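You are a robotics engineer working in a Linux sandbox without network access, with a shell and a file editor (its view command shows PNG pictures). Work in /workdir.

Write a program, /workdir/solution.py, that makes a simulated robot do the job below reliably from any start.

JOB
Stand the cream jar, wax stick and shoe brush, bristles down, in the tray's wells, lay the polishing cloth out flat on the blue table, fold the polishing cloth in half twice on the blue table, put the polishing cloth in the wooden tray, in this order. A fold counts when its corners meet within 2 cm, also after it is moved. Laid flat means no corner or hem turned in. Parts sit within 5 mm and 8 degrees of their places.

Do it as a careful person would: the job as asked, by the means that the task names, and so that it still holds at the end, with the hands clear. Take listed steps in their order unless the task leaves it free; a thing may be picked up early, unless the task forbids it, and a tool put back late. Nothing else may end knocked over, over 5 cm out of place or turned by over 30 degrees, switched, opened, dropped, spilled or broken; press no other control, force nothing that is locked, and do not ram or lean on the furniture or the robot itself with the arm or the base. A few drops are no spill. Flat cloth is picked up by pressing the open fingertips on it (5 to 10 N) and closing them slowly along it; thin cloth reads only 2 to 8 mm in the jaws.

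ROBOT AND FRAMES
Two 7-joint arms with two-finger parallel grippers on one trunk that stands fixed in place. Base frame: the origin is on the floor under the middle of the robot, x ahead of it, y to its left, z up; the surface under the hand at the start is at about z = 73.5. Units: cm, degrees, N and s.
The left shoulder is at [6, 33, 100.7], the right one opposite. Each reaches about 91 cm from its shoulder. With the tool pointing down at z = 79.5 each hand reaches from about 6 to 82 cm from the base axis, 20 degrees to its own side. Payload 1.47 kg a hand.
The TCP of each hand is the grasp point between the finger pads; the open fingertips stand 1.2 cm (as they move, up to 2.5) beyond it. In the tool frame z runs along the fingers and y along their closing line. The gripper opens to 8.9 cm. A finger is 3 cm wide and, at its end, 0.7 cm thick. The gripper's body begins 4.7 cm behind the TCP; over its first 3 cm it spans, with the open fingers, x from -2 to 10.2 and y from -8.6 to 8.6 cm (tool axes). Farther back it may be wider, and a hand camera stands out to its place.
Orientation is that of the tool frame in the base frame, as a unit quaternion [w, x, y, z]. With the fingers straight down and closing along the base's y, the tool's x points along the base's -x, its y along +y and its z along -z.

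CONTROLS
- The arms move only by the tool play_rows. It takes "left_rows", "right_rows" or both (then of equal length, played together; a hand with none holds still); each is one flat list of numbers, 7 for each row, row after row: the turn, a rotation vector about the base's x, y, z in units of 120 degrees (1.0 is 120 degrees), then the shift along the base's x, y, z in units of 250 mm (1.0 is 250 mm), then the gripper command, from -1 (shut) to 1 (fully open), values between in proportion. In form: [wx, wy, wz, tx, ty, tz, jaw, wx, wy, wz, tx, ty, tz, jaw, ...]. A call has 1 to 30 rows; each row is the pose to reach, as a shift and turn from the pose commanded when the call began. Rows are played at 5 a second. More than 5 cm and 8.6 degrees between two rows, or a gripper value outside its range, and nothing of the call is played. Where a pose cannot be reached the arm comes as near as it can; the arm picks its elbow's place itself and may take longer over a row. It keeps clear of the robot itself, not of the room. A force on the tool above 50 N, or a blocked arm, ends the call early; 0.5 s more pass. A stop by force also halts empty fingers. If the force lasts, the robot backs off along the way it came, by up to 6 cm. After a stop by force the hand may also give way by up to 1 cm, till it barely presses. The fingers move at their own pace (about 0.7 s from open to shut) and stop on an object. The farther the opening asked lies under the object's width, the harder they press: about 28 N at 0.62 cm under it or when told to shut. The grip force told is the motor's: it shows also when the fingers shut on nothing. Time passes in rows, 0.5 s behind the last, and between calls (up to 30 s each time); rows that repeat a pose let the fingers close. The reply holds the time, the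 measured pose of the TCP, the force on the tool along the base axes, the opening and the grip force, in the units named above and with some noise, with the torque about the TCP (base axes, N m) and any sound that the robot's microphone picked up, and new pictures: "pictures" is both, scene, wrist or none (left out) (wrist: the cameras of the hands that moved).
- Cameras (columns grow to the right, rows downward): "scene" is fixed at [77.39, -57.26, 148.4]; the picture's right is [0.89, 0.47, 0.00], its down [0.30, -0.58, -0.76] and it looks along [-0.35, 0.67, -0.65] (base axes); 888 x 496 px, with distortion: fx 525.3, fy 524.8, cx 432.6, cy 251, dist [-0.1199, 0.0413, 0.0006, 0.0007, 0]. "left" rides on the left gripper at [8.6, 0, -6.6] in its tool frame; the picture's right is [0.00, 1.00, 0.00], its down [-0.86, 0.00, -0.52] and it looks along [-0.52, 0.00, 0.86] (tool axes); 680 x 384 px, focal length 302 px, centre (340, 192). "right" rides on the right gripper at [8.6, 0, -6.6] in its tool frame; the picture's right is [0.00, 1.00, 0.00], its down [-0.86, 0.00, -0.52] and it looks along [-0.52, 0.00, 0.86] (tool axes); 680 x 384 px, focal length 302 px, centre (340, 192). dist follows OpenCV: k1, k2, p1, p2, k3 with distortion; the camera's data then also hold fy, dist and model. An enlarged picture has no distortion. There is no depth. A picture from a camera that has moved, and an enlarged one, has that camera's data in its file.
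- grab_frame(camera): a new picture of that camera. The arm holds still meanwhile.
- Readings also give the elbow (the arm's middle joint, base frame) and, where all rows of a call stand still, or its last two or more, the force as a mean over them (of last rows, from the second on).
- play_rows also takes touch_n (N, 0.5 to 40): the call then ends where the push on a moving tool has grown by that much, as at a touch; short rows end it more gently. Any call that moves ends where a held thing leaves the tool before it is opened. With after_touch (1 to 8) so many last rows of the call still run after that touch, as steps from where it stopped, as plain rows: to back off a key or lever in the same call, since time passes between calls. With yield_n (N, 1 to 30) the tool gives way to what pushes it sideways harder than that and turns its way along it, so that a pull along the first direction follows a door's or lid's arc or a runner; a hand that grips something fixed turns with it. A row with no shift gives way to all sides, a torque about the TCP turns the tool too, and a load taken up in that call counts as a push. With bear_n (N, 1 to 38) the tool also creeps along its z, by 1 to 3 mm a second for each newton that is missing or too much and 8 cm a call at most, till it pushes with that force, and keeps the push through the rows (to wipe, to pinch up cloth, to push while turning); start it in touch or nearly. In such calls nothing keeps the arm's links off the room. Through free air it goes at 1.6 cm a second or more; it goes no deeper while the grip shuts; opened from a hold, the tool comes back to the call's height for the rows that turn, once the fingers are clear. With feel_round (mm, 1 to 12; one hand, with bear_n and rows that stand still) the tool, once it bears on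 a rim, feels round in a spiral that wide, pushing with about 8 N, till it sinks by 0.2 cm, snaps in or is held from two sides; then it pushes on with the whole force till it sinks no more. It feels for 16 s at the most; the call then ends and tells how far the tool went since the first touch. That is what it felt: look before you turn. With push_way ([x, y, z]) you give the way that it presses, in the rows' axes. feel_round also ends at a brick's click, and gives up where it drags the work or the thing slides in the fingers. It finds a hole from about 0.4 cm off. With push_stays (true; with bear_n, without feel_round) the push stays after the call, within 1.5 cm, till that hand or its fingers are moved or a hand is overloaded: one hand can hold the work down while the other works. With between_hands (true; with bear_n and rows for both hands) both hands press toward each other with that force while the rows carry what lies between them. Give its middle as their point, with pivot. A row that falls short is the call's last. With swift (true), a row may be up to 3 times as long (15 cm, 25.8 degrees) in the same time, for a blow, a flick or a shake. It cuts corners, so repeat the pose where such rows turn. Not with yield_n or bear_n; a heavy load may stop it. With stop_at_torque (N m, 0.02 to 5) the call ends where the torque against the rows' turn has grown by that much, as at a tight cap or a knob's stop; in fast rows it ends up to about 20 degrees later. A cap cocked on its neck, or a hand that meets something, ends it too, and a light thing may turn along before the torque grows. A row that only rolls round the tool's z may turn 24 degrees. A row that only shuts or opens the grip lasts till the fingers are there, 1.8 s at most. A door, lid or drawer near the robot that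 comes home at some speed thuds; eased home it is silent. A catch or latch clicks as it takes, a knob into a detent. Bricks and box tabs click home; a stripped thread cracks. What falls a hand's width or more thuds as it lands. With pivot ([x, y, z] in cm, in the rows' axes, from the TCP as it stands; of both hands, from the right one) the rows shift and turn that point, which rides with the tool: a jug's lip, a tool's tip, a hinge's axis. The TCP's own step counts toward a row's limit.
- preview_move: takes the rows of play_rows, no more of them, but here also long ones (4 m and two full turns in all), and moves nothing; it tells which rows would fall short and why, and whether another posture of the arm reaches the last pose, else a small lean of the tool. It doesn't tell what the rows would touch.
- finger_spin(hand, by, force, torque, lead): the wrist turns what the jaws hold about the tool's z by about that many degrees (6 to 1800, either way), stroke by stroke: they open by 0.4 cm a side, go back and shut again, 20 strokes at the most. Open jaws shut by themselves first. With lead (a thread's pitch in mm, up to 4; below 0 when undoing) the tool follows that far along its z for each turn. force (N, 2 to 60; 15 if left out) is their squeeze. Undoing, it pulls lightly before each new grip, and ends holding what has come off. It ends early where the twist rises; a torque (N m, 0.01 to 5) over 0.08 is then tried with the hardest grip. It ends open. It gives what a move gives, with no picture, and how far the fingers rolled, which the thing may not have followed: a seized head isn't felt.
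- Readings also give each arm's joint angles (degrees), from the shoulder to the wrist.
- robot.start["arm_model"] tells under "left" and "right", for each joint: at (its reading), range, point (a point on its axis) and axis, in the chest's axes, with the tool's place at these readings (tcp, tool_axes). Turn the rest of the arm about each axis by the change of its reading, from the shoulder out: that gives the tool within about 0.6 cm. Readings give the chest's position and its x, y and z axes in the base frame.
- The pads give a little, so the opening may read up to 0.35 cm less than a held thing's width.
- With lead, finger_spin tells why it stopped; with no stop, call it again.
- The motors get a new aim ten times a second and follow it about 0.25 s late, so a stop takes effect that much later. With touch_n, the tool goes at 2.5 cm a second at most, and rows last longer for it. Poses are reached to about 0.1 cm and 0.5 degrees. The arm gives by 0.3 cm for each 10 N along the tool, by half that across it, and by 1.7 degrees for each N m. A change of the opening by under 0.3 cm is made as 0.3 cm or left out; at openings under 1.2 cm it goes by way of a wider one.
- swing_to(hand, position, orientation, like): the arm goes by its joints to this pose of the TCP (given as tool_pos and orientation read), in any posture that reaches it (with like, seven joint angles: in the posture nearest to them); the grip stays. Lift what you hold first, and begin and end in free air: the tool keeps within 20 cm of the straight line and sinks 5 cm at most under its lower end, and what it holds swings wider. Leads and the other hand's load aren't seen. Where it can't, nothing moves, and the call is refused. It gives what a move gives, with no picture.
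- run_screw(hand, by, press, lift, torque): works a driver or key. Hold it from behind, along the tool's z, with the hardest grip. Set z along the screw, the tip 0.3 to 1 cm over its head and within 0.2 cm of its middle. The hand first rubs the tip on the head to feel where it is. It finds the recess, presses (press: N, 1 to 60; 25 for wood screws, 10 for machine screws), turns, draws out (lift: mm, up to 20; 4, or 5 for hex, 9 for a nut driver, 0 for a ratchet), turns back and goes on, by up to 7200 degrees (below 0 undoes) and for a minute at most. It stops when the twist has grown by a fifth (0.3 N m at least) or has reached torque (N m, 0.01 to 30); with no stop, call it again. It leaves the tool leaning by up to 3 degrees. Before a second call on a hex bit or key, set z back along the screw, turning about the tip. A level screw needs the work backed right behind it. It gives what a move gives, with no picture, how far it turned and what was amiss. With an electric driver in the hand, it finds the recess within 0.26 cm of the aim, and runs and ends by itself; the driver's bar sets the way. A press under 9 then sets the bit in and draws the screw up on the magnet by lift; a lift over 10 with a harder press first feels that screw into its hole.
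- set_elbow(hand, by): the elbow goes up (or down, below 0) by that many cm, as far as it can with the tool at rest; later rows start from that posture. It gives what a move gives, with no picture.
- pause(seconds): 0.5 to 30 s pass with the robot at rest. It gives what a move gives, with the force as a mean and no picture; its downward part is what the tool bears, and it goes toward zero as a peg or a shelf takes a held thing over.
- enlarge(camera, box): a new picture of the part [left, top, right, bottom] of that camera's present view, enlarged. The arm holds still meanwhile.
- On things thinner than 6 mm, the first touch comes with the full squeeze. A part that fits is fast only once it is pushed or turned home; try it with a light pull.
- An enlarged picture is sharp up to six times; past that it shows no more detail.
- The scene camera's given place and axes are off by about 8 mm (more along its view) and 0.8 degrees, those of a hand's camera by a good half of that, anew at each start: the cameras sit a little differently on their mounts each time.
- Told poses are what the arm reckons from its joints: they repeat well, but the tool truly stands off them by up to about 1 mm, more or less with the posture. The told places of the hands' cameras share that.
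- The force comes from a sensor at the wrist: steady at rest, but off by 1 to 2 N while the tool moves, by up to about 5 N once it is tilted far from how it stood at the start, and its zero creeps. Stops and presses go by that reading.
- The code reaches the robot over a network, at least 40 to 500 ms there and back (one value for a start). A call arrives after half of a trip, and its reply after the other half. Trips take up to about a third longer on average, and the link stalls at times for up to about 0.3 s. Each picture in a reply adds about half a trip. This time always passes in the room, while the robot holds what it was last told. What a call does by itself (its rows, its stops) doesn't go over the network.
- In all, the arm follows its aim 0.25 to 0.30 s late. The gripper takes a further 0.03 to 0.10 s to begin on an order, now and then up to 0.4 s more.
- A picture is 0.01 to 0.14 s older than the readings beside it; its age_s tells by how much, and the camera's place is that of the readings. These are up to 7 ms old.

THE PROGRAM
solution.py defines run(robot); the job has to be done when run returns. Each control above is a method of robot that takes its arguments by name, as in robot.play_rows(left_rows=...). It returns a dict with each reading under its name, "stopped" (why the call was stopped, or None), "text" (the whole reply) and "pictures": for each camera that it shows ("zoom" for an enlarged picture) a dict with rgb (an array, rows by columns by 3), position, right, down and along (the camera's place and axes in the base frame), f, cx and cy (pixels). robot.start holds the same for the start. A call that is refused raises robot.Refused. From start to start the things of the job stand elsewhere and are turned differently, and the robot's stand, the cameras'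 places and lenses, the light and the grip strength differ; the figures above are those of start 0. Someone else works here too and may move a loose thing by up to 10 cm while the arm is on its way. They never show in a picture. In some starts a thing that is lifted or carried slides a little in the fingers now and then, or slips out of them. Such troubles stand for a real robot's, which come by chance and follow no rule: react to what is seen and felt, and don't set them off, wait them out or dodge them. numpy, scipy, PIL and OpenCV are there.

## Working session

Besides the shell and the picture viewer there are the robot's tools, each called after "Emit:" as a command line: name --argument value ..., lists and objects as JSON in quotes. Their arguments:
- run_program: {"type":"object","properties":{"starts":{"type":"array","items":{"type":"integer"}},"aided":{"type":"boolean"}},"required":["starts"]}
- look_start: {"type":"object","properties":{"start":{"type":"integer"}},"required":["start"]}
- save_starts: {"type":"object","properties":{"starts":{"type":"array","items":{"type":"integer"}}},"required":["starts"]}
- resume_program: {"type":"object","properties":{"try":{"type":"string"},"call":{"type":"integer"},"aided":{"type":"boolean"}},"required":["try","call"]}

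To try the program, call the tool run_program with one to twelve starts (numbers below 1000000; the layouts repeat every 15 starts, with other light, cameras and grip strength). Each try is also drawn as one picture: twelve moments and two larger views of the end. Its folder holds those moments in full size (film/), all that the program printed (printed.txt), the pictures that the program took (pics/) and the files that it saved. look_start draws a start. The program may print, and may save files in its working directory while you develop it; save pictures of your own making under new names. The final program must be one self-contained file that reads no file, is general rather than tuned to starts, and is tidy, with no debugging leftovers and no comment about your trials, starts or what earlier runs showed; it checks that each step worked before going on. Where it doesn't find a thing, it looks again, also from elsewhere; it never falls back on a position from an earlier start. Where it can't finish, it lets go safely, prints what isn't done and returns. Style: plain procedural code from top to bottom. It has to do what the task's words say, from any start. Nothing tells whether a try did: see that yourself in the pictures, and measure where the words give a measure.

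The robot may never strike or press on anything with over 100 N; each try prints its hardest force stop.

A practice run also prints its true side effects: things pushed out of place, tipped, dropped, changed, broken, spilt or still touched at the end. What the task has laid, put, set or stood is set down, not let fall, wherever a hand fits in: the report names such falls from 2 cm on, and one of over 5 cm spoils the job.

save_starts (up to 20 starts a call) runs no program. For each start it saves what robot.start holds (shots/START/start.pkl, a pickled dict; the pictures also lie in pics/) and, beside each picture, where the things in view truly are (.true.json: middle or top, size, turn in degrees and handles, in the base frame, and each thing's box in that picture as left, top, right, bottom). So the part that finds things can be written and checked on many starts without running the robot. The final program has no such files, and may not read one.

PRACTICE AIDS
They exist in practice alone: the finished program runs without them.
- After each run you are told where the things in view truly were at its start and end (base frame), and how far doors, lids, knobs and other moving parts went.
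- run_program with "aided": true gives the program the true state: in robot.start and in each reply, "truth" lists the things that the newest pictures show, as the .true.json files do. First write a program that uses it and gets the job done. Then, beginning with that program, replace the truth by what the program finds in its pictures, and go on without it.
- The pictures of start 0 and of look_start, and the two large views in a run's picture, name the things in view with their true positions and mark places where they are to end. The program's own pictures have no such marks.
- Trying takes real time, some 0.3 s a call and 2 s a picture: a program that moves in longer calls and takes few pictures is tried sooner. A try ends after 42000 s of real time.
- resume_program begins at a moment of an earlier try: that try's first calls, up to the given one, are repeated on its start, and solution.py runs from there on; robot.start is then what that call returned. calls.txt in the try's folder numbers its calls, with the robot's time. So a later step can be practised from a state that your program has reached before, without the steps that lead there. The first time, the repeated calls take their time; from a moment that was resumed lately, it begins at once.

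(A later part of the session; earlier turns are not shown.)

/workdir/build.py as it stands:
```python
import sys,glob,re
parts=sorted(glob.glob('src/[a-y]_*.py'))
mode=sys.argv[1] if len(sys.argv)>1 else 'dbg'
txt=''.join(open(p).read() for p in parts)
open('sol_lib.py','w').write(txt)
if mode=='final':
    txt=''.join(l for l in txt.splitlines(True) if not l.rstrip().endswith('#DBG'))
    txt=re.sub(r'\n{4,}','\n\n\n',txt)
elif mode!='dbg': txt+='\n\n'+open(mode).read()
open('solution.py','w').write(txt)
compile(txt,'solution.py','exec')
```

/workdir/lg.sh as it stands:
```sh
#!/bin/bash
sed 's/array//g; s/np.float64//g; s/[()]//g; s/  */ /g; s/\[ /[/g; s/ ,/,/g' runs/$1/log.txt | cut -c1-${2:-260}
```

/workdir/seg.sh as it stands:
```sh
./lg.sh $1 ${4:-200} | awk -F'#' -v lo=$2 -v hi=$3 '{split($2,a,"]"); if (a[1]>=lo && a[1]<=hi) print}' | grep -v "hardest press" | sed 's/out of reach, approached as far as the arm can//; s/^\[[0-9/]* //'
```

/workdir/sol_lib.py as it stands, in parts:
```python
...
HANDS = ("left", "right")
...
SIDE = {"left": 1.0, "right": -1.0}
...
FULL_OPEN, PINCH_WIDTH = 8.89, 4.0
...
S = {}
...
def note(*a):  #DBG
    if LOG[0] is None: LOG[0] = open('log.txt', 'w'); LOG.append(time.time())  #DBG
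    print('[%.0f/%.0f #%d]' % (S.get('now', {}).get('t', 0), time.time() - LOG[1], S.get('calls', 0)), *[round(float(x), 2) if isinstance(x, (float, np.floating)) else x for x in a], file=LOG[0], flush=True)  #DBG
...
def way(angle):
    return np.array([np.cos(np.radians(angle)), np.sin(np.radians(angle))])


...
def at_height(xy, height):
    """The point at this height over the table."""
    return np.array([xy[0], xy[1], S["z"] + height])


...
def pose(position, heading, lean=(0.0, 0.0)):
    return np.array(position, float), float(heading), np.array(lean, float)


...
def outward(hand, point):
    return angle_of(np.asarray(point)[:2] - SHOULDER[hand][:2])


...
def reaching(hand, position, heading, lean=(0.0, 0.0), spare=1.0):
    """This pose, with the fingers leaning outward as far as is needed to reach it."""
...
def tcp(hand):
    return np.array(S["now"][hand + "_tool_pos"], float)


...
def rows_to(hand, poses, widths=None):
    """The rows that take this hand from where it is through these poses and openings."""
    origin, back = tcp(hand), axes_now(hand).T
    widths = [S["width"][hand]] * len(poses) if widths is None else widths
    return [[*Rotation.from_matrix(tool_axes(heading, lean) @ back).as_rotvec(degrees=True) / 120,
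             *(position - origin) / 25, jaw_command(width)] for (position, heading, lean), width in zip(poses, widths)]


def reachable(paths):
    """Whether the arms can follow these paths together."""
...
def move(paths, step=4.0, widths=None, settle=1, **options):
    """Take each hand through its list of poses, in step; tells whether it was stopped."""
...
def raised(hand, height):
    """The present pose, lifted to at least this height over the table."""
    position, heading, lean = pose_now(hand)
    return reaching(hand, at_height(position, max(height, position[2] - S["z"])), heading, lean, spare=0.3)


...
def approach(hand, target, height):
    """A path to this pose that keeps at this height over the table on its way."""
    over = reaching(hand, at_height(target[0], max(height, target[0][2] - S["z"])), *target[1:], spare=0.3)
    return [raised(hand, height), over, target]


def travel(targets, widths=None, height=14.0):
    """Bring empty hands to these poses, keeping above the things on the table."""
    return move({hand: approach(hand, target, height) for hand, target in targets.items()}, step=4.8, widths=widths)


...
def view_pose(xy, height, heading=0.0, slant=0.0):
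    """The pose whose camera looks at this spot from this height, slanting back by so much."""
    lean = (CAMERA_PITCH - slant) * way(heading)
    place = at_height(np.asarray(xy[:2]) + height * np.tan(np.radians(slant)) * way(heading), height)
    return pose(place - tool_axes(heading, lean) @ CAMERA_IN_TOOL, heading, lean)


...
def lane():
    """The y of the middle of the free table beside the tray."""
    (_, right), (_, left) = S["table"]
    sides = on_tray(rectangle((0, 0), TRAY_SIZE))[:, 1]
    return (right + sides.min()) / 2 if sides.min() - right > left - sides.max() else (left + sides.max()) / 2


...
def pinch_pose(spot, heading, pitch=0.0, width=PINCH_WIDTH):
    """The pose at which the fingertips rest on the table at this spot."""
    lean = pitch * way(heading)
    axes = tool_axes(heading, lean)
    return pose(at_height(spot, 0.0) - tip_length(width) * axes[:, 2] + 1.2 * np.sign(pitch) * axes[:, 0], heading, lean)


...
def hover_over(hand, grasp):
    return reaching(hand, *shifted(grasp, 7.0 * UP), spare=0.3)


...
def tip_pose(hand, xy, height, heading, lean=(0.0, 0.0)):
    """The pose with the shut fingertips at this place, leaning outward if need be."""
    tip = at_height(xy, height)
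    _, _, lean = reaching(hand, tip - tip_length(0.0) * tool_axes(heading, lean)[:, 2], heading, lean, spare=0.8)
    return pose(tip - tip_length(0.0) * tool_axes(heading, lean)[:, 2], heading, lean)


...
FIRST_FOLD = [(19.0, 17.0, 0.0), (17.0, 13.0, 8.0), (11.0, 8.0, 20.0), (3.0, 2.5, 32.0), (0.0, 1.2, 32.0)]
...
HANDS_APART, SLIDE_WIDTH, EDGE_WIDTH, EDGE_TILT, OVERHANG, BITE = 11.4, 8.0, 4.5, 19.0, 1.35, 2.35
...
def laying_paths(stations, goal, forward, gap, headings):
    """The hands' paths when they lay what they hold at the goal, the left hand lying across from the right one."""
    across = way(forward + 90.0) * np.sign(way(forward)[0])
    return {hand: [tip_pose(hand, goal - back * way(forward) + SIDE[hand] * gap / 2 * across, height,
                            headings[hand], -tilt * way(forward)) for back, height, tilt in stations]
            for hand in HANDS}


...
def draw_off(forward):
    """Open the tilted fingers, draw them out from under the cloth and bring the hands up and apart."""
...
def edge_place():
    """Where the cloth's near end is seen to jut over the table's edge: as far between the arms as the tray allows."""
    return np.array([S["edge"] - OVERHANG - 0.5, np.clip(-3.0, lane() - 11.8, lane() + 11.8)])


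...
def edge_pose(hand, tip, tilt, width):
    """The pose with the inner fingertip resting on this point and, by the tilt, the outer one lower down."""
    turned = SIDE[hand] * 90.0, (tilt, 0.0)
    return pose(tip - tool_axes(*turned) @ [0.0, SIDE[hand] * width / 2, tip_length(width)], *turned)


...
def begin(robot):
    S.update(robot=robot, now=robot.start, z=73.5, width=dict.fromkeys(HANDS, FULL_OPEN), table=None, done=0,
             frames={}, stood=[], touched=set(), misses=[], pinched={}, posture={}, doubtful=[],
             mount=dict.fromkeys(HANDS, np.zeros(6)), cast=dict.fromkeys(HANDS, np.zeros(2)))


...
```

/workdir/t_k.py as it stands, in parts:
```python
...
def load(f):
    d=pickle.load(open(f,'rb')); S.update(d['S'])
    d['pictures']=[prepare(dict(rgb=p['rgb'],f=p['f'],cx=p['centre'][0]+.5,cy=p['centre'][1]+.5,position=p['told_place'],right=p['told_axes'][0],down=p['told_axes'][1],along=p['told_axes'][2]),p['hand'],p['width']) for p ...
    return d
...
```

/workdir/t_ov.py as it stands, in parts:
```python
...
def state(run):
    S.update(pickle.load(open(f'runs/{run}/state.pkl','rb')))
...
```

View /workdir/tmp/b.png

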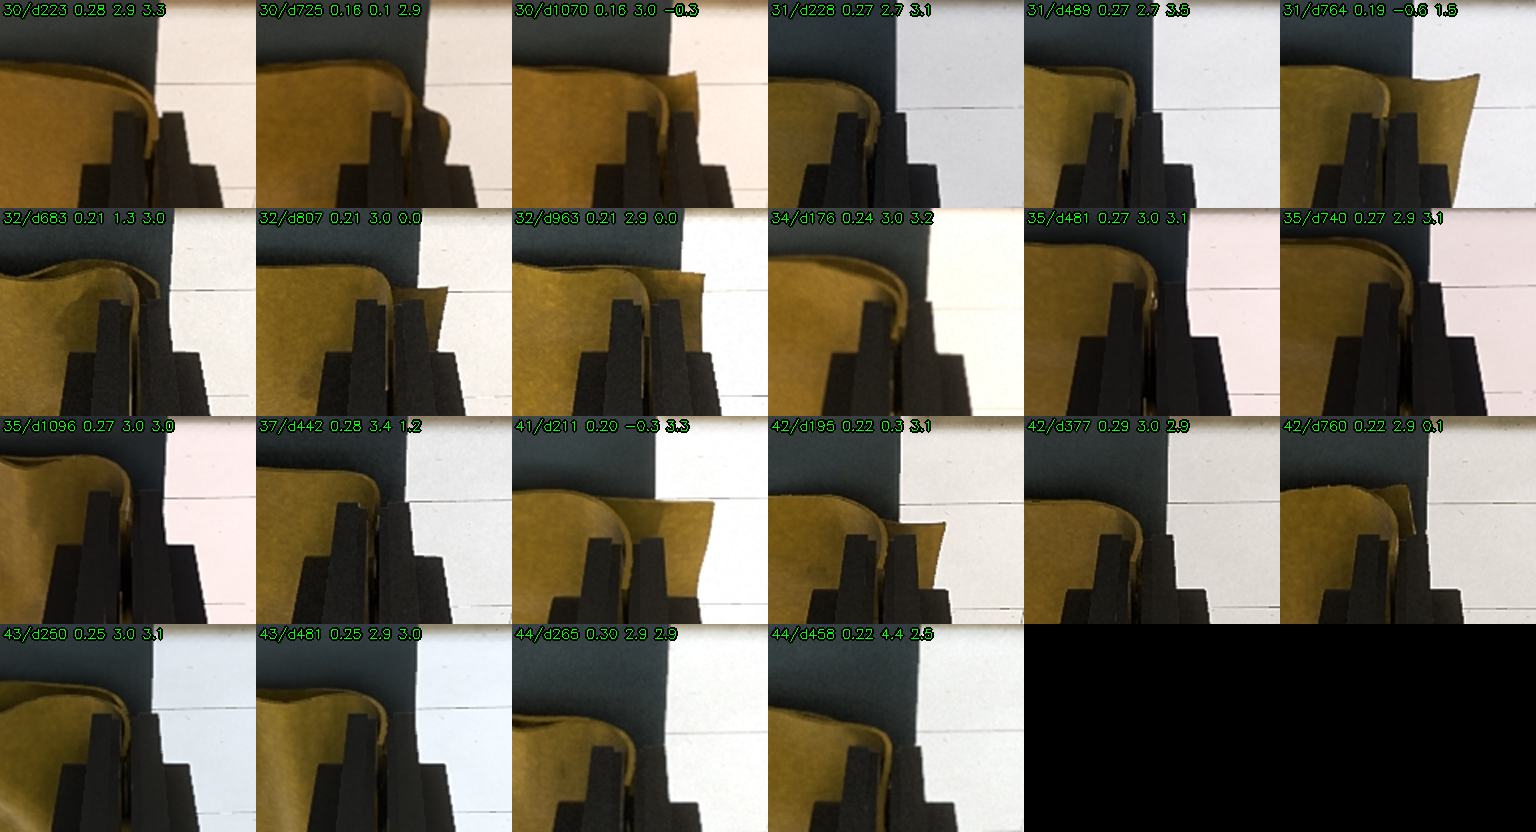

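View /workdir/tmp/a.png

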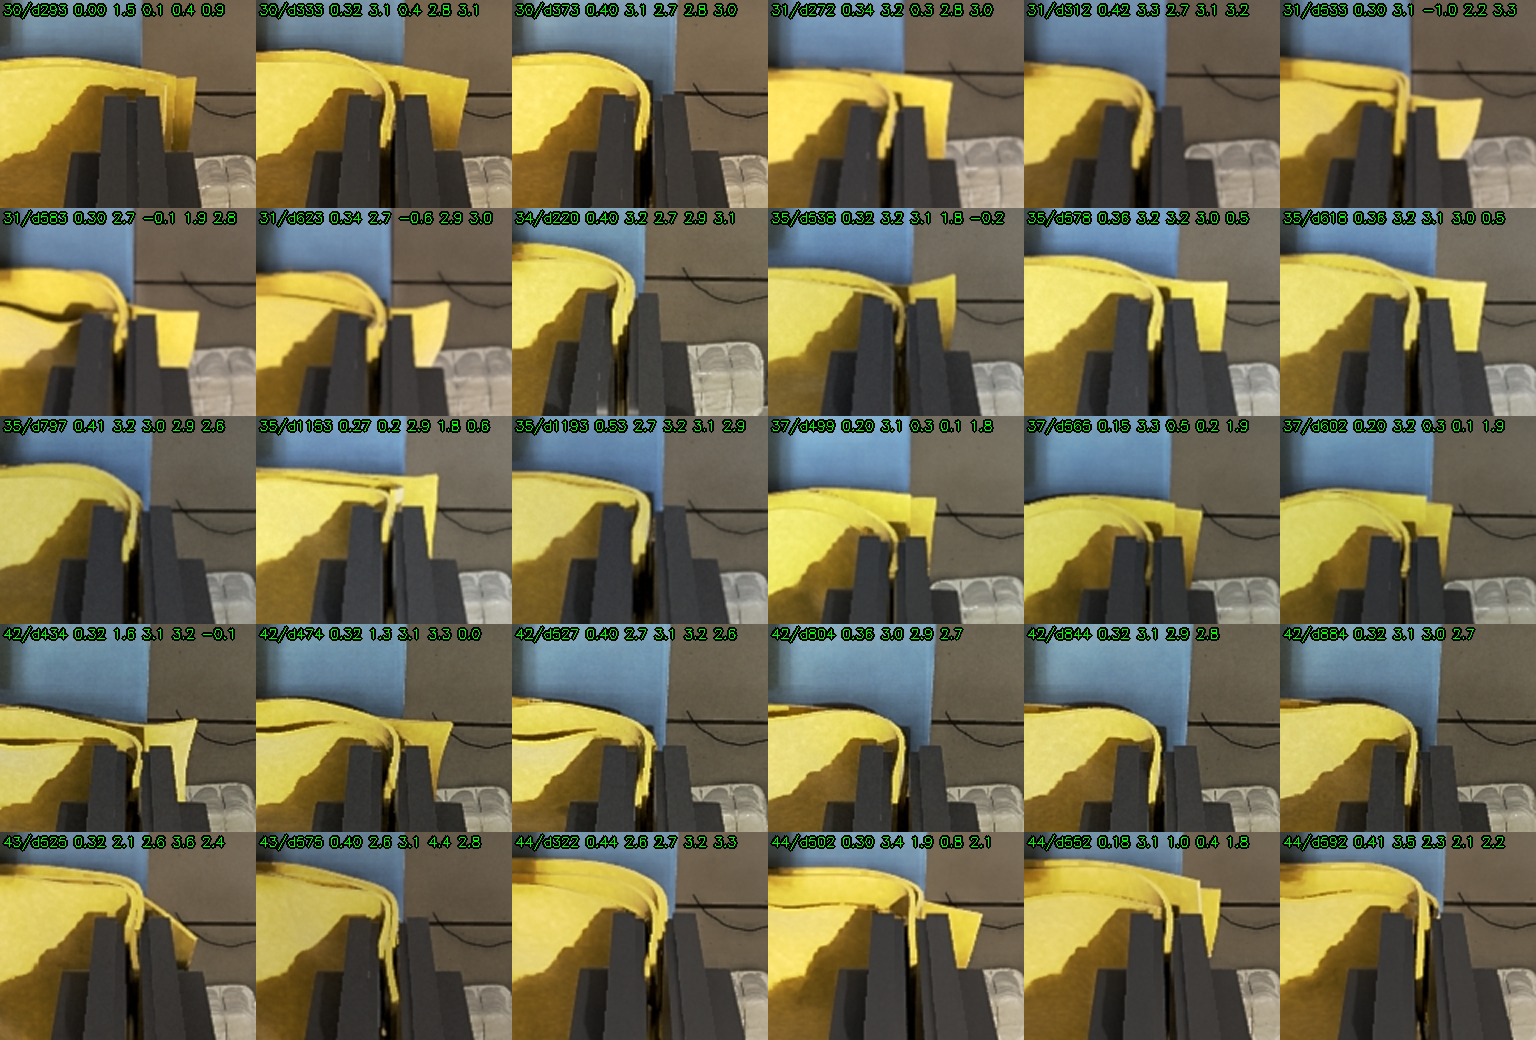

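```bash
cd /workdir && cat > ply2.py <<'E'
import sys,glob,pickle,re,numpy as np
np.set_printoptions(precision=1,suppress=True)
for want in (1,0):
  print('STRIP' if want else 'SQUARE')
  for run in sorted(glob.glob('runs/%s_*'%sys.argv[1])):
    fs=sorted(glob.glob(run+'/d*_bit.pkl'),key=lambda f:int(f.split('/d')[1].split('_')[0]))
    L=[re.sub(r'array|np.float64','',l) for l in open(run+'/log.txt')]
    for f in fs:
        n=int(f.split('/d')[1].split('_')[0]); d=pickle.load(open(f,'rb')); c=np.array(d['truth'][0])
        strip=c[:,0].max()>55
        if strip!=want: continue
        prev=[l for l in L if re.search(r'#(\d+)\]',l) and int(re.search(r'#(\d+)\]',l)[1])<n and ('LOOK' in l or 'snap probe' in l)]
        g=lambda l:np.array(eval(re.search(r'\[\[.*?\]\]',l)[0]))
        b=g(prev[-1]); b0=g([l for l in prev if 'LOOK' in l][-1])
        h='right' if strip else 'left'; tip=d['tips'][h]
        w=d['pictures'][int(strip)]['width']
        s=''
        for i in np.argsort(b0[:,2]):
            if b[i,0]<40: s+=' | L%.1f z%+.1f(%+.1f) y%+.1f %s'%(tip[0]-b[i,0],b[i,2]-73.5,b0[i,2]-73.5,(b[i,1]-tip[1])*(-1 if strip else 1),'LOST' if c[i,2]-73.5<1.1 else ' ok ')
        print(run[-2:],'%4d'%n,'in %.2f h %.2f w %.2f'%(tip[0]-34,tip[2]-73.5,w),s)
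E
python3 ply2.py 080; cat x_head.py xl7.py; ls x*.py
```

```text
STRIP
30  223 in 0.82 h 0.21 w 0.28  | L1.9 z-0.1(-0.1) y+1.6  ok  | L1.7 z+0.3(+0.3) y+1.7  ok 
30  725 in 1.11 h 0.21 w 0.16  | L0.3 z+0.1(+0.1) y+0.7 LOST | L2.0 z+0.2(+0.2) y+1.8  ok 
30 1070 in 0.76 h 0.23 w 0.16  | L1.3 z-0.1(-0.1) y+1.8 LOST | L2.0 z+0.8(+0.8) y+1.9  ok 
31  228 in 0.99 h 0.22 w 0.27  | L2.1 z+0.1(+0.1) y+1.4  ok  | L2.2 z+0.3(+0.3) y+1.7  ok 
31  489 in 0.96 h 0.25 w 0.27  | L2.2 z+0.1(+0.1) y+1.6  ok  | L2.3 z+0.6(+0.6) y+1.9  ok 
31  764 in 1.07 h 0.21 w 0.19  | L2.2 z-0.8(-0.8) y+1.6 LOST | L1.8 z-0.3(-0.3) y+1.5  ok 
32  683 in 1.51 h 0.23 w 0.21  | L1.8 z+0.3(+0.3) y+1.7  ok  | L2.4 z+0.3(+0.3) y+1.9  ok 
32  807 in 1.25 h 0.18 w 0.21  | L2.1 z+0.0(+0.0) y+1.2 LOST | L2.4 z+0.6(+0.6) y+1.3  ok 
32  963 in 1.43 h 0.20 w 0.21  | L1.8 z+0.0(+0.0) y+1.4 LOST | L2.4 z+1.0(+1.0) y+1.2  ok 
34  176 in 1.36 h 0.17 w 0.24  | L2.5 z+0.0(+0.0) y+1.6  ok  | L2.2 z+0.2(+0.2) y+1.5  ok 
35  481 in 1.43 h 0.21 w 0.27  | L2.4 z-0.1(-0.1) y+1.6  ok  | L1.1 z+0.2(+0.2) y+1.7  ok 
35  740 in 1.07 h 0.21 w 0.27  | L2.5 z-0.1(-0.1) y+1.4  ok  | L1.9 z+0.0(+0.0) y+1.8  ok 
35 1096 in 1.57 h 0.17 w 0.27  | L1.5 z+1.0(+1.0) y+0.3  ok  | L2.2 z+1.7(+1.7) y+1.9  ok 
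37  442 in 1.27 h 0.24 w 0.28  | L2.4 z+0.0(+0.0) y+1.6  ok  | L0.7 z+0.1(+0.1) y+0.1  ok 
41  211 in 1.04 h 0.22 w 0.20  | L2.3 z-0.4(-0.4) y+1.5 LOST | L2.1 z+0.2(+0.2) y+1.7  ok 
42  195 in 0.87 h 0.17 w 0.22  | L1.8 z-0.1(-0.1) y+1.5 LOST | L2.2 z+0.2(+0.2) y+1.9  ok 
42  377 in 1.12 h 0.18 w 0.29  | L2.2 z-0.1(-0.1) y+1.2  ok  | L1.8 z+0.0(+0.0) y+1.9  ok 
42  760 in 1.22 h 0.19 w 0.22  | L0.3 z+0.1(+0.1) y+2.0 LOST | L2.3 z+0.3(+0.3) y+1.9  ok 
43  250 in 1.23 h 0.21 w 0.25  | L2.4 z-0.1(-0.1) y+1.2  ok  | L2.0 z+0.2(+0.2) y+1.6  ok 
43  481 in 1.48 h 0.19 w 0.25  | L2.3 z+0.1(+0.1) y+1.4  ok  | L2.3 z+0.2(+0.2) y+1.7  ok 
44  265 in 1.47 h 0.24 w 0.30  | L2.3 z+0.2(+0.2) y+1.2  ok  | L2.3 z+0.5(+0.5) y+1.5  ok 
44  458 in 1.33 h 0.23 w 0.22  | L2.0 z+0.0(+0.0) y+1.4  ok  | L2.4 z+0.5(+0.5) y+1.6  ok 
SQUARE
30  293 in 0.60 h 0.46 w 0.00  | L2.1 z-0.5(-0.2) y+1.2 LOST | L2.4 z-0.3(-0.1) y+1.2 LOST | L1.7 z+0.1(+0.3) y+1.4 LOST | L1.2 z+0.2(+0.6) y+1.6  ok 
30  333 in 0.77 h 0.46 w 0.32  | L2.2 z-0.1(-0.1) y+0.8 LOST | L2.3 z+0.0(+0.1) y+1.1  ok  | L1.7 z+0.1(+0.5) y+1.6  ok  | L1.5 z+0.2(+0.6) y+1.6  ok 
30  373 in 1.23 h 0.46 w 0.40  | L2.7 z-0.1(+0.0) y+0.8  ok  | L2.4 z+0.7(+0.2) y+1.1  ok  | L2.2 z+0.8(+0.5) y+1.5  ok  | L2.0 z+0.9(+0.7) y+1.6  ok 
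31  272 in 0.68 h 0.46 w 0.34  | L2.0 z-0.1(-0.1) y+1.3 LOST | L2.3 z+0.0(+0.1) y+1.2  ok  | L1.9 z+0.1(+0.4) y+1.6  ok  | L1.7 z+0.3(+0.7) y+1.4  ok 
31  312 in 0.89 h 0.47 w 0.42  | L2.0 z+0.0(+0.1) y+1.0  ok  | L2.3 z+0.1(+0.3) y+1.2  ok  | L2.0 z+0.2(+0.7) y+1.6  ok  | L1.9 z+0.3(+0.8) y+1.4  ok 
31  533 in 0.57 h 0.49 w 0.30  | L2.5 z-0.6(-0.4) y+0.6 LOST | L2.3 z+0.1(+0.2) y+1.3  ok  | L2.2 z+0.3(+0.3) y+1.3  ok  | L0.9 z+0.2(+0.6) y+1.2  ok 
31  583 in 0.68 h 0.46 w 0.30  | L2.3 z-0.6(-0.4) y+0.3 LOST | L2.1 z+0.1(+0.4) y+1.5  ok  | L1.6 z+0.2(+0.5) y+1.3  ok  | L0.7 z+0.3(+0.7) y+1.3  ok 
31  623 in 0.67 h 0.47 w 0.34  | L2.3 z-0.6(-0.4) y+0.1 LOST | L1.9 z+0.0(+0.3) y+1.6  ok  | L1.9 z+0.1(+0.5) y+1.5  ok  | L1.1 z+0.2(+0.6) y+1.5  ok 
34  220 in 0.92 h 0.42 w 0.40  | L2.2 z+0.1(+0.1) y+1.7  ok  | L2.2 z+0.6(+0.5) y+1.6  ok  | L2.1 z+0.8(+0.7) y+1.6  ok  | L1.8 z+0.7(+0.8) y+1.8  ok 
35  538 in 0.73 h 0.47 w 0.32  | L1.9 z-1.0(-0.7) y+1.0 LOST | L2.3 z-0.4(-0.3) y+1.2  ok  | L2.3 z+0.4(+0.4) y+1.3  ok  | L1.7 z+0.5(+0.6) y+1.3  ok 
35  578 in 0.96 h 0.44 w 0.36  | L2.3 z-0.6(-0.5) y+0.8 LOST | L2.5 z+0.2(+0.7) y+0.7  ok  | L2.3 z+0.3(+1.0) y+1.3  ok  | L2.0 z+0.4(+1.0) y+1.5  ok 
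35  618 in 1.04 h 0.42 w 0.36  | L2.2 z+0.1(-0.1) y+1.1 LOST | L2.0 z+0.2(+0.7) y+1.2  ok  | L2.0 z+0.3(+1.0) y+1.5  ok  | L1.8 z+0.4(+1.2) y+1.7  ok 
35  797 in 0.93 h 0.49 w 0.41  | L2.0 z+0.0(-0.3) y+1.3  ok  | L2.3 z+0.1(+0.6) y+1.3  ok  | L2.3 z+0.2(+0.8) y+1.6  ok  | L1.7 z+0.3(+0.9) y+1.3  ok 
35 1153 in 0.84 h 0.47 w 0.27  | L2.4 z-0.3(-0.3) y+1.3 LOST | L2.1 z+0.1(+0.0) y+1.3 LOST | L2.1 z+0.2(+0.2) y+1.7  ok  | L1.3 z+0.3(+0.5) y+1.5  ok 
35 1193 in 0.97 h 0.47 w 0.53  | L2.3 z+0.0(+0.1) y+0.9  ok  | L2.2 z+0.1(+0.4) y+1.1  ok  | L2.3 z+0.3(+0.6) y+1.6  ok  | L1.9 z+0.4(+0.7) y+1.6  ok 
37  499 in 0.81 h 0.48 w 0.20  | L1.7 z+0.0(+0.2) y+1.3 LOST | L1.0 z+0.1(+0.3) y+1.7 LOST | L2.2 z+0.6(+0.4) y+1.5  ok  | L0.4 z+0.3(+2.0) y+0.6  ok 
37  565 in 0.90 h 0.47 w 0.15  | L1.8 z+0.0(+0.1) y+1.2 LOST | L1.0 z+0.1(+0.3) y+1.6 LOST | L2.3 z+0.3(+1.0) y+1.4  ok  | L0.7 z+0.3(+1.6) y+1.1  ok 
37  602 in 1.12 h 0.45 w 0.20  | L1.0 z+0.1(+0.2) y+1.5 LOST | L1.7 z+0.0(+0.2) y+1.0 LOST | L2.3 z+0.6(+0.9) y+1.5  ok  | L0.6 z+0.3(+1.4) y+1.2  ok 
42  434 in 0.73 h 0.44 w 0.32  | L2.1 z-0.1(-0.3) y+0.8 LOST | L2.3 z+0.2(+0.0) y+1.1  ok  | L2.2 z+0.7(+0.5) y+1.5  ok  | L1.8 z+0.9(+0.8) y+0.9  ok 
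42  474 in 0.80 h 0.45 w 0.32  | L2.1 z-0.1(-0.3) y+0.9 LOST | L2.3 z+0.0(-0.2) y+0.6  ok  | L2.1 z+0.8(+1.4) y+1.6  ok  | L1.8 z+0.9(+1.4) y+1.3  ok 
42  527 in 0.96 h 0.43 w 0.40  | L2.3 z+0.0(-0.2) y+1.1  ok  | L2.4 z+0.1(+0.0) y+0.8  ok  | L2.1 z+0.8(+1.1) y+1.6  ok  | L2.0 z+1.0(+1.2) y+1.3  ok 
42  804 in 1.19 h 0.32 w 0.36  | L3.1 z-0.7(-0.8) y+0.4  ok  | L2.9 z+0.4(+0.1) y+1.0  ok  | L2.2 z+0.8(+0.3) y+1.5  ok 
42  844 in 1.18 h 0.28 w 0.32  | L2.3 z+0.3(+0.1) y+0.5  ok  | L2.3 z+0.4(+0.3) y+1.0  ok  | L2.0 z+0.7(+0.7) y+1.7  ok 
42  884 in 1.03 h 0.30 w 0.32  | L2.2 z+0.4(+0.1) y+0.6  ok  | L2.2 z+0.5(+0.3) y+1.1  ok  | L1.9 z+0.8(+0.7) y+1.8  ok 
43  525 in 0.80 h 0.43 w 0.32  | L2.3 z-0.5(-0.5) y+0.9  ok  | L2.6 z+0.4(+0.1) y+1.5  ok  | L1.7 z+0.0(+0.2) y+1.6  ok  | L0.7 z+0.3(+0.8) y+1.8  ok 
43  575 in 0.80 h 0.45 w 0.40  | L2.1 z-0.1(+0.0) y+0.8  ok  | L1.3 z+0.1(+0.4) y+1.5  ok  | L2.5 z+0.6(+0.5) y+1.5  ok  | L0.8 z+0.3(+0.8) y+1.7  ok 
44  322 in 0.97 h 0.46 w 0.44  | L2.2 z+0.0(-0.1) y+1.6  ok  | L1.7 z+0.1(+0.1) y+1.8  ok  | L2.0 z+0.2(+0.6) y+1.6  ok  | L1.6 z+0.3(+0.7) y+1.2  ok 
44  502 in 0.83 h 0.43 w 0.30  | L2.6 z+0.3(-0.1) y+1.4  ok  | L2.1 z+0.0(-0.1) y+0.9 LOST | L1.7 z+0.0(+0.2) y+1.5  ok  | L0.6 z+0.3(+1.0) y+1.1  ok 
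44  552 in 0.83 h 0.47 w 0.18  | L1.8 z+0.0(+0.2) y+0.9 LOST | L2.3 z+0.4(+0.7) y+1.4  ok  | L1.3 z+0.1(+0.7) y+1.7 LOST | L0.6 z+0.3(+1.3) y+1.4  ok 
44  592 in 0.98 h 0.43 w 0.41  | L1.9 z+0.0(+0.2) y+1.0  ok  | L1.4 z+0.1(+0.6) y+1.6  ok  | L2.2 z+0.3(+0.9) y+1.5  ok  | L0.4 z+0.3(+1.2) y+1.5  ok 
def resume(robot, run):
    begin(robot)
    S.update(pickle.load(open('/workdir/runs/%s/state.pkl' % run, 'rb')))
    S['now'] = robot.pause(seconds=0.5); S['calls'] = 0; S['pinched'] = {}; S['doubtful'] = []
    S['width'] = {h: (opening(h) if opening(h) > 1 else 0.0) for h in HANDS}
def edgeshot(hand, tag):
    r = S['robot'].enlarge(camera=hand, box=[240, 170, 440, 300])
    im = (255 * (r['pictures']['zoom']['rgb'][:, 140:540, ::-1] / 255.) ** 0.6).astype(np.uint8)
    cv2.imwrite('cu_%03d_%s.png' % (S['calls'], tag), im)
def inhand(tag):
    S['truth'] = S['robot'].grab_frame(camera='right').get('truth', []); c = np.array(cloth_truth()[0])
    note('INHAND', tag, *['%.2f/%dN/z%d' % (opening(h), S['now'][h + '_grip_force'], force(h)[2]) for h in HANDS], *[((c[i] - [34, 0, 73.5])[[0, 2]].round(1), round(float(2.45 - (c[i] - tcp(h)) @ axes_now(h)[:, 2]), 1)) for i in range(4) for h in HANDS if length(c[i] - tcp(h)) < 6])
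def counter():
    import os
    for k in range(1000):
        try: os.close(os.open('/workdir/tmp/cnt_%d' % k, os.O_CREAT | os.O_EXCL)); return k
        except FileExistsError: pass
def trial(ends, b, stages, shots=False):
    """stages: (tilt, width, dx, dz)"""
    tips = {hand: at_height((x + b, y), 0.0) for hand, (x, y) in ends.items()}
    stages = [tuple(s) + (0.0, 0.0)[len(s) - 2:] for s in stages]
    grasps = {hand: edge_pose(hand, tips[hand], *stages[0][:2]) for hand in HANDS}
    move({hand: [shifted(own, 4.0 * UP)] for hand, own in grasps.items()}, step=2.0, settle=0, widths=dict.fromkeys(HANDS, stages[0][1]))
    come_down(grasps); inhand('down')
    tips = {hand: at_height(tips[hand], tcp(hand)[2] - grasps[hand][0][2]) for hand in HANDS}
    for k, (a, e) in enumerate(zip(stages, stages[1:])):
        steps = np.vstack([np.linspace(a, e, max(int(abs(a[1] - e[1]) / 0.35) + 1, int(abs(a[0] - e[0]) / 8.2) + 2))[1:], e])
        S["width"].update(dict.fromkeys(HANDS, e[1]))
        play({h: rows_to(h, [edge_pose(h, tips[h] + [s[2], 0, s[3]], *s[:2]) for s in steps], steps[:, 1]) for h in HANDS})
        inhand(str(e[:2]))
        if shots: edgeshot('right', str(k))
    move({hand: [shifted(pose_now(hand), [0.3, 0, 2.5])] for hand in HANDS}, step=0.8, settle=1); inhand('lift')
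x1.py
x_head.py
xl3.py
xl4.py
xl5.py
xl6.py
xl7.py
xlib.py
xlib2.py
```

```bash
cd /workdir && ls *.py | tr '\n' ' '; grep -l "arm_model" *.py old/* -r 2>/dev/null | head; python3 -c "
import pickle,glob
s=pickle.load(open(sorted(glob.glob('shots/*/start.pkl'))[0],'rb'))
for h in ('left','right'):
    m=s['arm_model'][h]; print(h,type(m))
    for k,v in m.items():
        if k=='joints':
            for j in v: print('  ',j)
        else: print(k,v)
"; nproc; free -g | head -2
```

```text
bite.py build.py cu.py dev.py ed.py exp.py gap.py jut.py land.py mont.py ply.py ply2.py pm.py sol_lib.py solution.py st.py t_b8.py t_br.py t_cal.py t_ch.py t_cl.py t_col.py t_d.py t_e.py t_edge.py t_f.py t_g.py t_h.py t_i.py t_it.py t_it2.py t_j.py t_jar.py t_k.py t_l.py t_m.py t_ov.py t_p.py t_plan.py t_r.py t_s.py t_x.py v.py v10.py v2.py v3.py v4.py v5.py v6.py v7.py v8.py v9.py x1.py x_head.py xl3.py xl4.py xl5.py xl6.py xl7.py xlib.py xlib2.py left <class 'dict'>
at [-19.15, -15.68, -25.63, 127.81, -7.27, 66.47, 139.0]
range [[-175.0, 175.0], [-116.0, 118.0], [-175.0, 175.0], [-3.0, 181.0], [-175.0, 175.0], [-95.0, 178.0], [-175.0, 175.0]]
point [[6.0, 33.0, 0.0], [6.0, 33.0, 0.0], [-1.48, 30.4, 28.21], [2.08, 34.04, 29.49], [27.45, 57.42, 22.92], [27.45, 57.42, 22.92], [33.2, 62.41, 13.23]]
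axis [[0.0, 0.0, -1.0], [-0.328, 0.9447, 0.0], [0.2553, 0.0886, -0.9628], [-0.6891, 0.7151, -0.1169], [-0.6923, -0.6021, 0.3977], [-0.6565, 0.7543, -0.0008], [-0.0017, -0.0005, 1.0]]
slides [False, False, False, False, False, False, False]
tcp [33.23, 62.42, -1.75]
tool_axes [[-1.0, -0.0006, -0.0017], [-0.0006, 1.0, 0.0005], [0.0017, 0.0005, -1.0]]
right <class 'dict'>
at [60.02, -22.59, -21.45, 117.63, -8.16, 83.56, -138.98]
range [[-175.0, 175.0], [-116.0, 118.0], [-175.0, 175.0], [-3.0, 181.0], [-175.0, 175.0], [-95.0, 178.0], [-175.0, 175.0]]
point [[6.0, -33.0, 0.0], [6.0, -33.0, 0.0], [0.38, -42.75, 27.05], [4.29, -39.8, 28.93], [31.35, -17.74, 32.74], [31.35, -17.74, 32.74], [37.09, -12.75, 23.04]]
axis [[0.0, 0.0, 1.0], [-0.8662, 0.4997, 0.0], [-0.1919, -0.3328, 0.9233], [-0.6375, 0.7575, 0.1405], [0.7501, 0.6519, -0.1114], [-0.6561, 0.7547, -0.0006], [0.001, 0.0, -1.0]]
slides [False, False, False, False, False, False, False]
tcp [37.11, -12.75, 8.06]
tool_axes [[-1.0, 0.0003, -0.001], [0.0003, 1.0, 0.0], [0.001, 0.0, -1.0]]
2
               total        used        free      shared  buff/cache   available
Mem:               3           0           3           0           0           3
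```

```bash
cd /workdir && ./seg.sh 080_start33 205 245 420 | grep -v "\] \(edge\|bare\|tray\|flat\)" | cut -c1-420; ./lg.sh 080_start33 | grep -n "unwind" | head -12; sed -n '208,226p' runs/080_start33/calls.txt | cut -c1-250
```

```text
#205] touched [0.02, -0., 0.24], 0.6 [0.03, 0.01, 0.2 ], 0.9
#208] wiped [-5.6 5.1 10.3] [-0.6 0.9 22.4]
#208] snap w [[68.3, -8.9, 73.9], [71.6, -37.2, 73.8], [42.9, -38.5, 73.7], [38.6, -9.4, 73.6]], 0.93, 74.5 [53.6, -22.34, 76.08], 2.08 [71.1, -37.5, 76.12], 2.08
#212] LOOK [[67.9, -8.5, 73.8], [69.2, -35.6, 73.7], [42.0, -38.4, 73.6], [38.4, -9.2, 73.6]], 0.91, 74.6
#212] choices 29.0, [[42., -11.], 88, [65., -10.], 87], 10.0
#217] touched [0.06, -0.02, 0.24], 0.5 [0.05, 0.02, 0.23], 0.9
#219] closed 0.25, 24.2, 5.2 0.25, 22.3, 5.6
#220] lifted 'left', 0.25, 24.3 'right', 0.25, 22.5
#220] LAY 10.0, 0.0, 33.0 ['left', 'right']
#223] taut 20.71 0.25 0.25
#232] LOOK [[67.8, -34.9, 73.7], [38.9, -35.1, 73.8], [38.8, -6.0, 73.7], [68.3, -5.8, 73.6]], 0.99, 74.4
#237] touched [0.03, -0.01, 0.24], 0.4 [0.03, 0., 0.24], 1.2
#239] closed 0.25, 21.8, 4.8 0.25, 22.3, 6.7
#240] lifted 'left', 0.25, 21.2 'right', 0.25, 22.6
#241] snap carried [[60.8, -39.1, 77.2], [34.6, -26.0, 77.2], [34.8, -25.9, 77.3], [60.8, -38.9, 77.5]], 0.08, 91.9 [36.61, -26.83, 92.94], 0.25 [59.29, -37.43, 92.97], 0.25
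#241] 'DIST', [29.3, 0.2, 29.1, 0.4, 29.2, 29.2]
#242] !! right hand : row 19 row 19: joint 1 at its end 1 is at the shoulder; short by 0.9 cm and 1.0 degrees
#243] !! right hand : row 1 row 1: joint 1 at its end 1 is at the shoulder; short by 1.4 cm and 2.0 degrees
#244] !! right hand : row 1 row 1: joint 1 at its end 1 is at the shoulder; short by 1.1 cm and 1.0 degrees
#245] !! right hand : row 1 row 1: joint 1 at its end 1 is at the shoulder; short by 0.9 cm and 1.0 degrees
#245] put down 'left', 'right' ['left', 'right']
20:[90/118 #41] unwind right [116.9, -59.3, -57.9, 126.5, -76.5, 85.1, 73.9] [48.4, -10.8, -30.5, 123.8, -23.1, 37.6, 31.5]
147:[556/2558 #265] unwind left [-6.0, 63.1, 101.1, 88.2, -75.8, 84.1, 70.7] [5.4, -9.5, 10.2, 124.4, -11.2, 35.4, 23.7]
148:[559/2560 #265] unwind right [156.1, -81.3, -80.6, 76.3, -96.5, 121.5, 69.8] [48.4, -10.8, -30.5, 123.8, -23.1, 37.6, 31.5]
149:[559/2561 #265] unwind refused
156:[561/2565 #268] unwind right [156.0, -81.2, -80.7, 76.3, -96.4, 121.4, 69.8] [48.4, -10.8, -30.5, 123.8, -23.1, 37.6, 31.5]
157:[561/2566 #268] unwind refused
181:[702/3668 #325] unwind left [60.5, 6.9, -9.6, 105.9, -29.5, 50.8, 67.0] [5.4, -9.5, 10.2, 124.4, -11.2, 35.4, 23.7]
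324:[1300/7161 #605] unwind right [153.2, -77.3, -84.2, 78.4, -90.3, 118.6, 70.1] [48.4, -10.8, -30.5, 123.8, -23.1, 37.6, 31.5]
325:[1300/7161 #605] unwind refused
332:[1301/7165 #608] unwind right [153.2, -77.3, -84.2, 78.4, -90.3, 118.6, 70.1] [48.4, -10.8, -30.5, 123.8, -23.1, 37.6, 31.5]
333:[1301/7166 #608] unwind refused
548:[2235/11910 #1040] unwind right [155.7, -79.9, -82.2, 76.0, -94.4, 120.4, 69.9] [48.4, -10.8, -30.5, 123.8, -23.1, 37.6, 31.5]
208 427.4 s preview_move
209 431.1 s play_rows
210 431.2 s grab_frame
211 434.3 s play_rows
212 436.4 s play_rows
213 438.5 s play_rows
214 441.0 s play_rows
215 447.6 s play_rows
216 448.9 s play_rows
217 449.0 s grab_frame
218 451.1 s play_rows
219 454.3 s play_rows
220 454.4 s grab_frame
221 454.6 s grab_frame
222 455.2 s preview_move
223 459.4 s play_rows
224 459.5 s grab_frame
225 462.6 s play_rows
226 464.7 s play_rows
```

```bash
cd /workdir && python3 - <<'E'
import pickle
for r in (33,30,31,35):
    s=pickle.load(open('runs/080_start%d/state.pkl'%r,'rb')); print(r,s['table'].round(1).ravel(),s['tray'].round(1),s['posture'])
E
cat > x1.py <<'E'
def J(tag):
    note(tag, *[np.round(S['now'][h + '_joint angles']).astype(int) for h in HANDS])
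def canon():
    for hand in HANDS:
        now = S['now'][hand + '_joint angles']
        like = [now[0] + now[2], -10.0, 0.0, 124.0, 0.0, 35.0, 25.0]
        like[0] = -SIDE[hand] * outward(hand, tcp(hand))
        t = S['now']['t']
        try:
            S['now'] = S['robot'].swing_to(hand=hand, position=tcp(hand).tolist(), like=like, orientation=S['now'][hand + '_orientation'])
            note('swing', hand, S['now']['t'] - t)
        except S['robot'].Refused as e: note('refused', str(e)[:300])
    J('canon')
def tolook():
    middle = np.array([57.0, lane()])
    views = {hand: reaching(hand, *view_pose(middle + [-5.0, SIDE[hand] * 13.0], 40.0 - DZ)) for hand in HANDS}
    move({hand: [raised(hand, 12.0), views[hand]] for hand in HANDS}, step=4.8, widths=dict.fromkeys(HANDS, FULL_OPEN), settle=2)
    J('look'); canon()
DZ = 7.0
def run(robot):
    begin(robot)
    move({hand: [raised(hand, 30.0), pose(at_height((46.0, SIDE[hand] * 25.0), 33.0), 0.0)] for hand in HANDS}, step=4.8, settle=0)
    for r in (33, 30):
        s = pickle.load(open('/workdir/runs/080_start%d/state.pkl' % r, 'rb'))
        S.update({k: s[k] for k in ('table', 'tray', 'edge')}); S['z'] = 73.5 + DZ
        note('LANE', lane(), edge_place())
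        for turn in (-25.0, 65.0):
            tolook()
            forward, goal, gap = 65.0, np.array([S["edge"] + 22.0, lane() + 6.0]), 25.5
            heading, middle = forward - 90.0, np.array([53.5, lane()])
            spots = {hand: middle + SIDE[hand] * gap / 2 * way(forward + 90.0 - turn) for hand in HANDS}
            grasps = {hand: pinch_pose(spot, heading - turn) for hand, spot in spots.items()}
            laying = laying_paths(FIRST_FOLD, goal, forward, gap, dict.fromkeys(HANDS, heading))
            paths = {hand: [tip_pose(hand, spot, height, heading - turn) for height in (7.0, 17.0)] + laying[hand] for hand, spot in spots.items()}
            ok = reachable({hand: [*approach(hand, hover_over(hand, own), 10.0), own, *paths[hand]] for hand, own in grasps.items()})
            note('fold', turn, ok)
            if ok:
                travel({hand: hover_over(hand, own) for hand, own in grasps.items()}, dict.fromkeys(grasps, 0.0), height=10.0); J('hover')
                move(paths, step=2.0); J('laid'); draw_off(forward)
        tolook()
        ys = {hand: edge_place()[1] + SIDE[hand] * HANDS_APART / 2 for hand in HANDS}
        S['z'] = 73.5 + 3.0
        travel({hand: edge_pose(hand, at_height((S["edge"] + 2.5, y), 5.0), 0.0, EDGE_WIDTH) for hand, y in ys.items()}, dict.fromkeys(HANDS, EDGE_WIDTH), height=10.0); J('end')
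        for tilt in (19, 25, 30, 35, 40, 45, 50, 55):
            g = {hand: [edge_pose(hand, at_height((35.0, y), 0.0), tilt, EDGE_WIDTH)] for hand, y in ys.items()}
            if not reachable(g):
                note(robot.preview_move(**{hand + "_rows": np.ravel(rows_to(hand, poses)).tolist() for hand, poses in g.items()})['text']); break
            move(g, step=1.0); J('tilt %d' % tilt); note(*[S['now'][h + '_elbow'] for h in HANDS])
            if tilt in (30, 45): cv2.imwrite('t%d_%d.png' % (r, tilt), robot.grab_frame(camera='scene')['pictures']['scene']['rgb'][..., ::-1])
        move({hand: [edge_pose(hand, at_height((35.0, y), 5.0), 0, EDGE_WIDTH)] for hand, y in ys.items()}); J('back')
        S['z'] = 73.5 + DZ
        tolook()
E
python3 build.py x1.py
```

```text
33 [ 34.2 -41.8  84.2  23. ] [51.9 10.   0.1] {'left': [5.4, -9.5, 10.2, 124.4, -11.2, 35.4, 23.7], 'right': [48.4, -10.8, -30.5, 123.8, -23.1, 37.6, 31.5]}
30 [ 34.2 -31.4  84.2  32.6] [52.  20.  -0.2] {'left': [-7.8, -10.1, 22.9, 124.3, -7.5, 35.3, 21.0], 'right': [27.9, -9.3, -11.0, 124.0, -18.1, 36.6, 28.5]}
31 [ 34.6 -26.6  84.2  37.8] [51.9 25.  -0.5] {'left': [23.8, -9.3, -7.5, 124.2, -15.6, 35.9, 26.6], 'right': [43.8, -10.3, -26.2, 123.6, -21.2, 37.6, 30.3]}
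35 [ 34.6 -31.8  84.2  33. ] [52.  20.  -0.2] {'left': [62.9, -12.6, -43.8, 123.1, -28.7, 39.2, 35.8], 'right': [21.3, -9.2, -4.8, 124.3, -15.9, 35.9, 26.9]}
```

Emit:
run_program --starts '[33]' --aided true

```text
start 33: the program ran to its end; ended at 111 s after 61 calls; force stops 0; side effects: none; picture: runs/081_start33/film.png
truly, at the start (base frame, cm): shoe brush middle [75.7, -3.3, 75.2], turned -40.0 degrees; cream jar middle [71.9, -20.2, 75.5], turned 167.0 degrees; wax stick middle [52.4, -11.0, 76.4], turned 103.0 degrees; polishing cloth middle [67.2, -18.1, 75.4], its own corners [[65.7, -7.0, 73.6], [68.6, -16.3, 73.6], [76.6, -29.5, 74.0], [58.5, -17.2, 73.7]], 29% lying open; blue table top [59.0, -9.5, 73.5], turned 0.0 degrees; wooden tray top [48.5, 10.0, 74.1], turned -90.0 degrees; wooden tray middle [52.0, 10.0, 74.8], turned -90.0 degrees; ninth strap end middle [58.6, -48.8, 82.3], turned to 125.0 degrees (shut 0.0, open 125.0); small punch middle [44.2, 30.0, 76.5], turned -90.0 degrees; medium punch middle [48.6, 30.0, 76.5], turned -90.0 degrees; small punch middle [39.8, 30.0, 76.5], turned -90.0 degrees; first strap end middle [62.2, -48.3, 82.2], turned to 125.0 degrees (shut 0.0, open 125.0); second strap end middle [64.5, -48.3, 82.2], turned to 125.0 degrees (shut 0.0, open 125.0); medium punch middle [46.4, 34.0, 76.5], turned -90.0 degrees; small punch middle [50.8, 34.0, 76.5], turned -90.0 degrees; large punch middle [42.0, 34.0, 76.5], turned -90.0 degrees
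truly, at the end (base frame, cm): shoe brush middle [75.7, -3.3, 75.2], turned -40.0 degrees; cream jar middle [71.9, -20.2, 75.5], turned 167.0 degrees; wax stick middle [52.4, -11.0, 76.4], turned 103.0 degrees; polishing cloth middle [67.2, -18.1, 75.4], its own corners [[65.7, -7.0, 73.6], [68.6, -16.3, 73.6], [76.6, -29.5, 74.0], [58.5, -17.2, 73.7]], 29% lying open; blue table top [59.0, -9.5, 73.5], turned 0.0 degrees; wooden tray top [48.5, 10.0, 74.1], turned -90.0 degrees; wooden tray middle [52.0, 10.0, 74.8], turned -90.0 degrees; ninth strap end middle [58.6, -48.8, 82.3], turned to 125.0 degrees (shut 0.0, open 125.0); first strap end middle [62.2, -48.3, 82.2], turned to 125.0 degrees (shut 0.0, open 125.0); second strap end middle [64.5, -48.3, 82.2], turned to 125.0 degrees (shut 0.0, open 125.0); small punch middle [44.2, 30.0, 76.5], turned -90.0 degrees; third strap end middle [67.0, -48.7, 82.2], turned to 125.0 degrees (shut 0.0, open 125.0); medium punch middle [48.6, 30.0, 76.5], turned -90.0 degrees; small punch middle [39.8, 30.0, 76.5], turned -90.0 degrees; eighth strap end middle [58.6, -55.2, 82.3], turned to 125.0 degrees (shut 0.0, open 125.0); moulded upper middle [61.2, -52.1, 78.1], turned 0.0 degrees
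truly, parts that move: ninth strap end turns from 0 (shut) to 125 (open) degrees: 125 at the start, 125 to 125 on the way, 125 at the end; first strap end turns from 0 (shut) to 125 (open) degrees: 125 at the start, 125 to 125 on the way, 125 at the end; second strap end turns from 0 (shut) to 125 (open) degrees: 125 at the start, 125 to 125 on the way, 125 at the end; eighth strap end turns from 0 (shut) to 125 (open) degrees: 125 at the start, 125 to 125 on the way, 125 at the end; third strap end turns from 0 (shut) to 125 (open) degrees: 125 at the start, 125 to 125 on the way, 125 at the end; seventh strap end turns from 0 (shut) to 125 (open) degrees: 125 at the start, 125 to 125 on the way, 125 at the end; fourth strap end turns from 0 (shut) to 125 (open) degrees: 125 at the start, 125 to 125 on the way, 125 at the end; sixth strap end turns from 0 (shut) to 125 (open) degrees: 125 at the start, 125 to 125 on the way, 125 at the end
```

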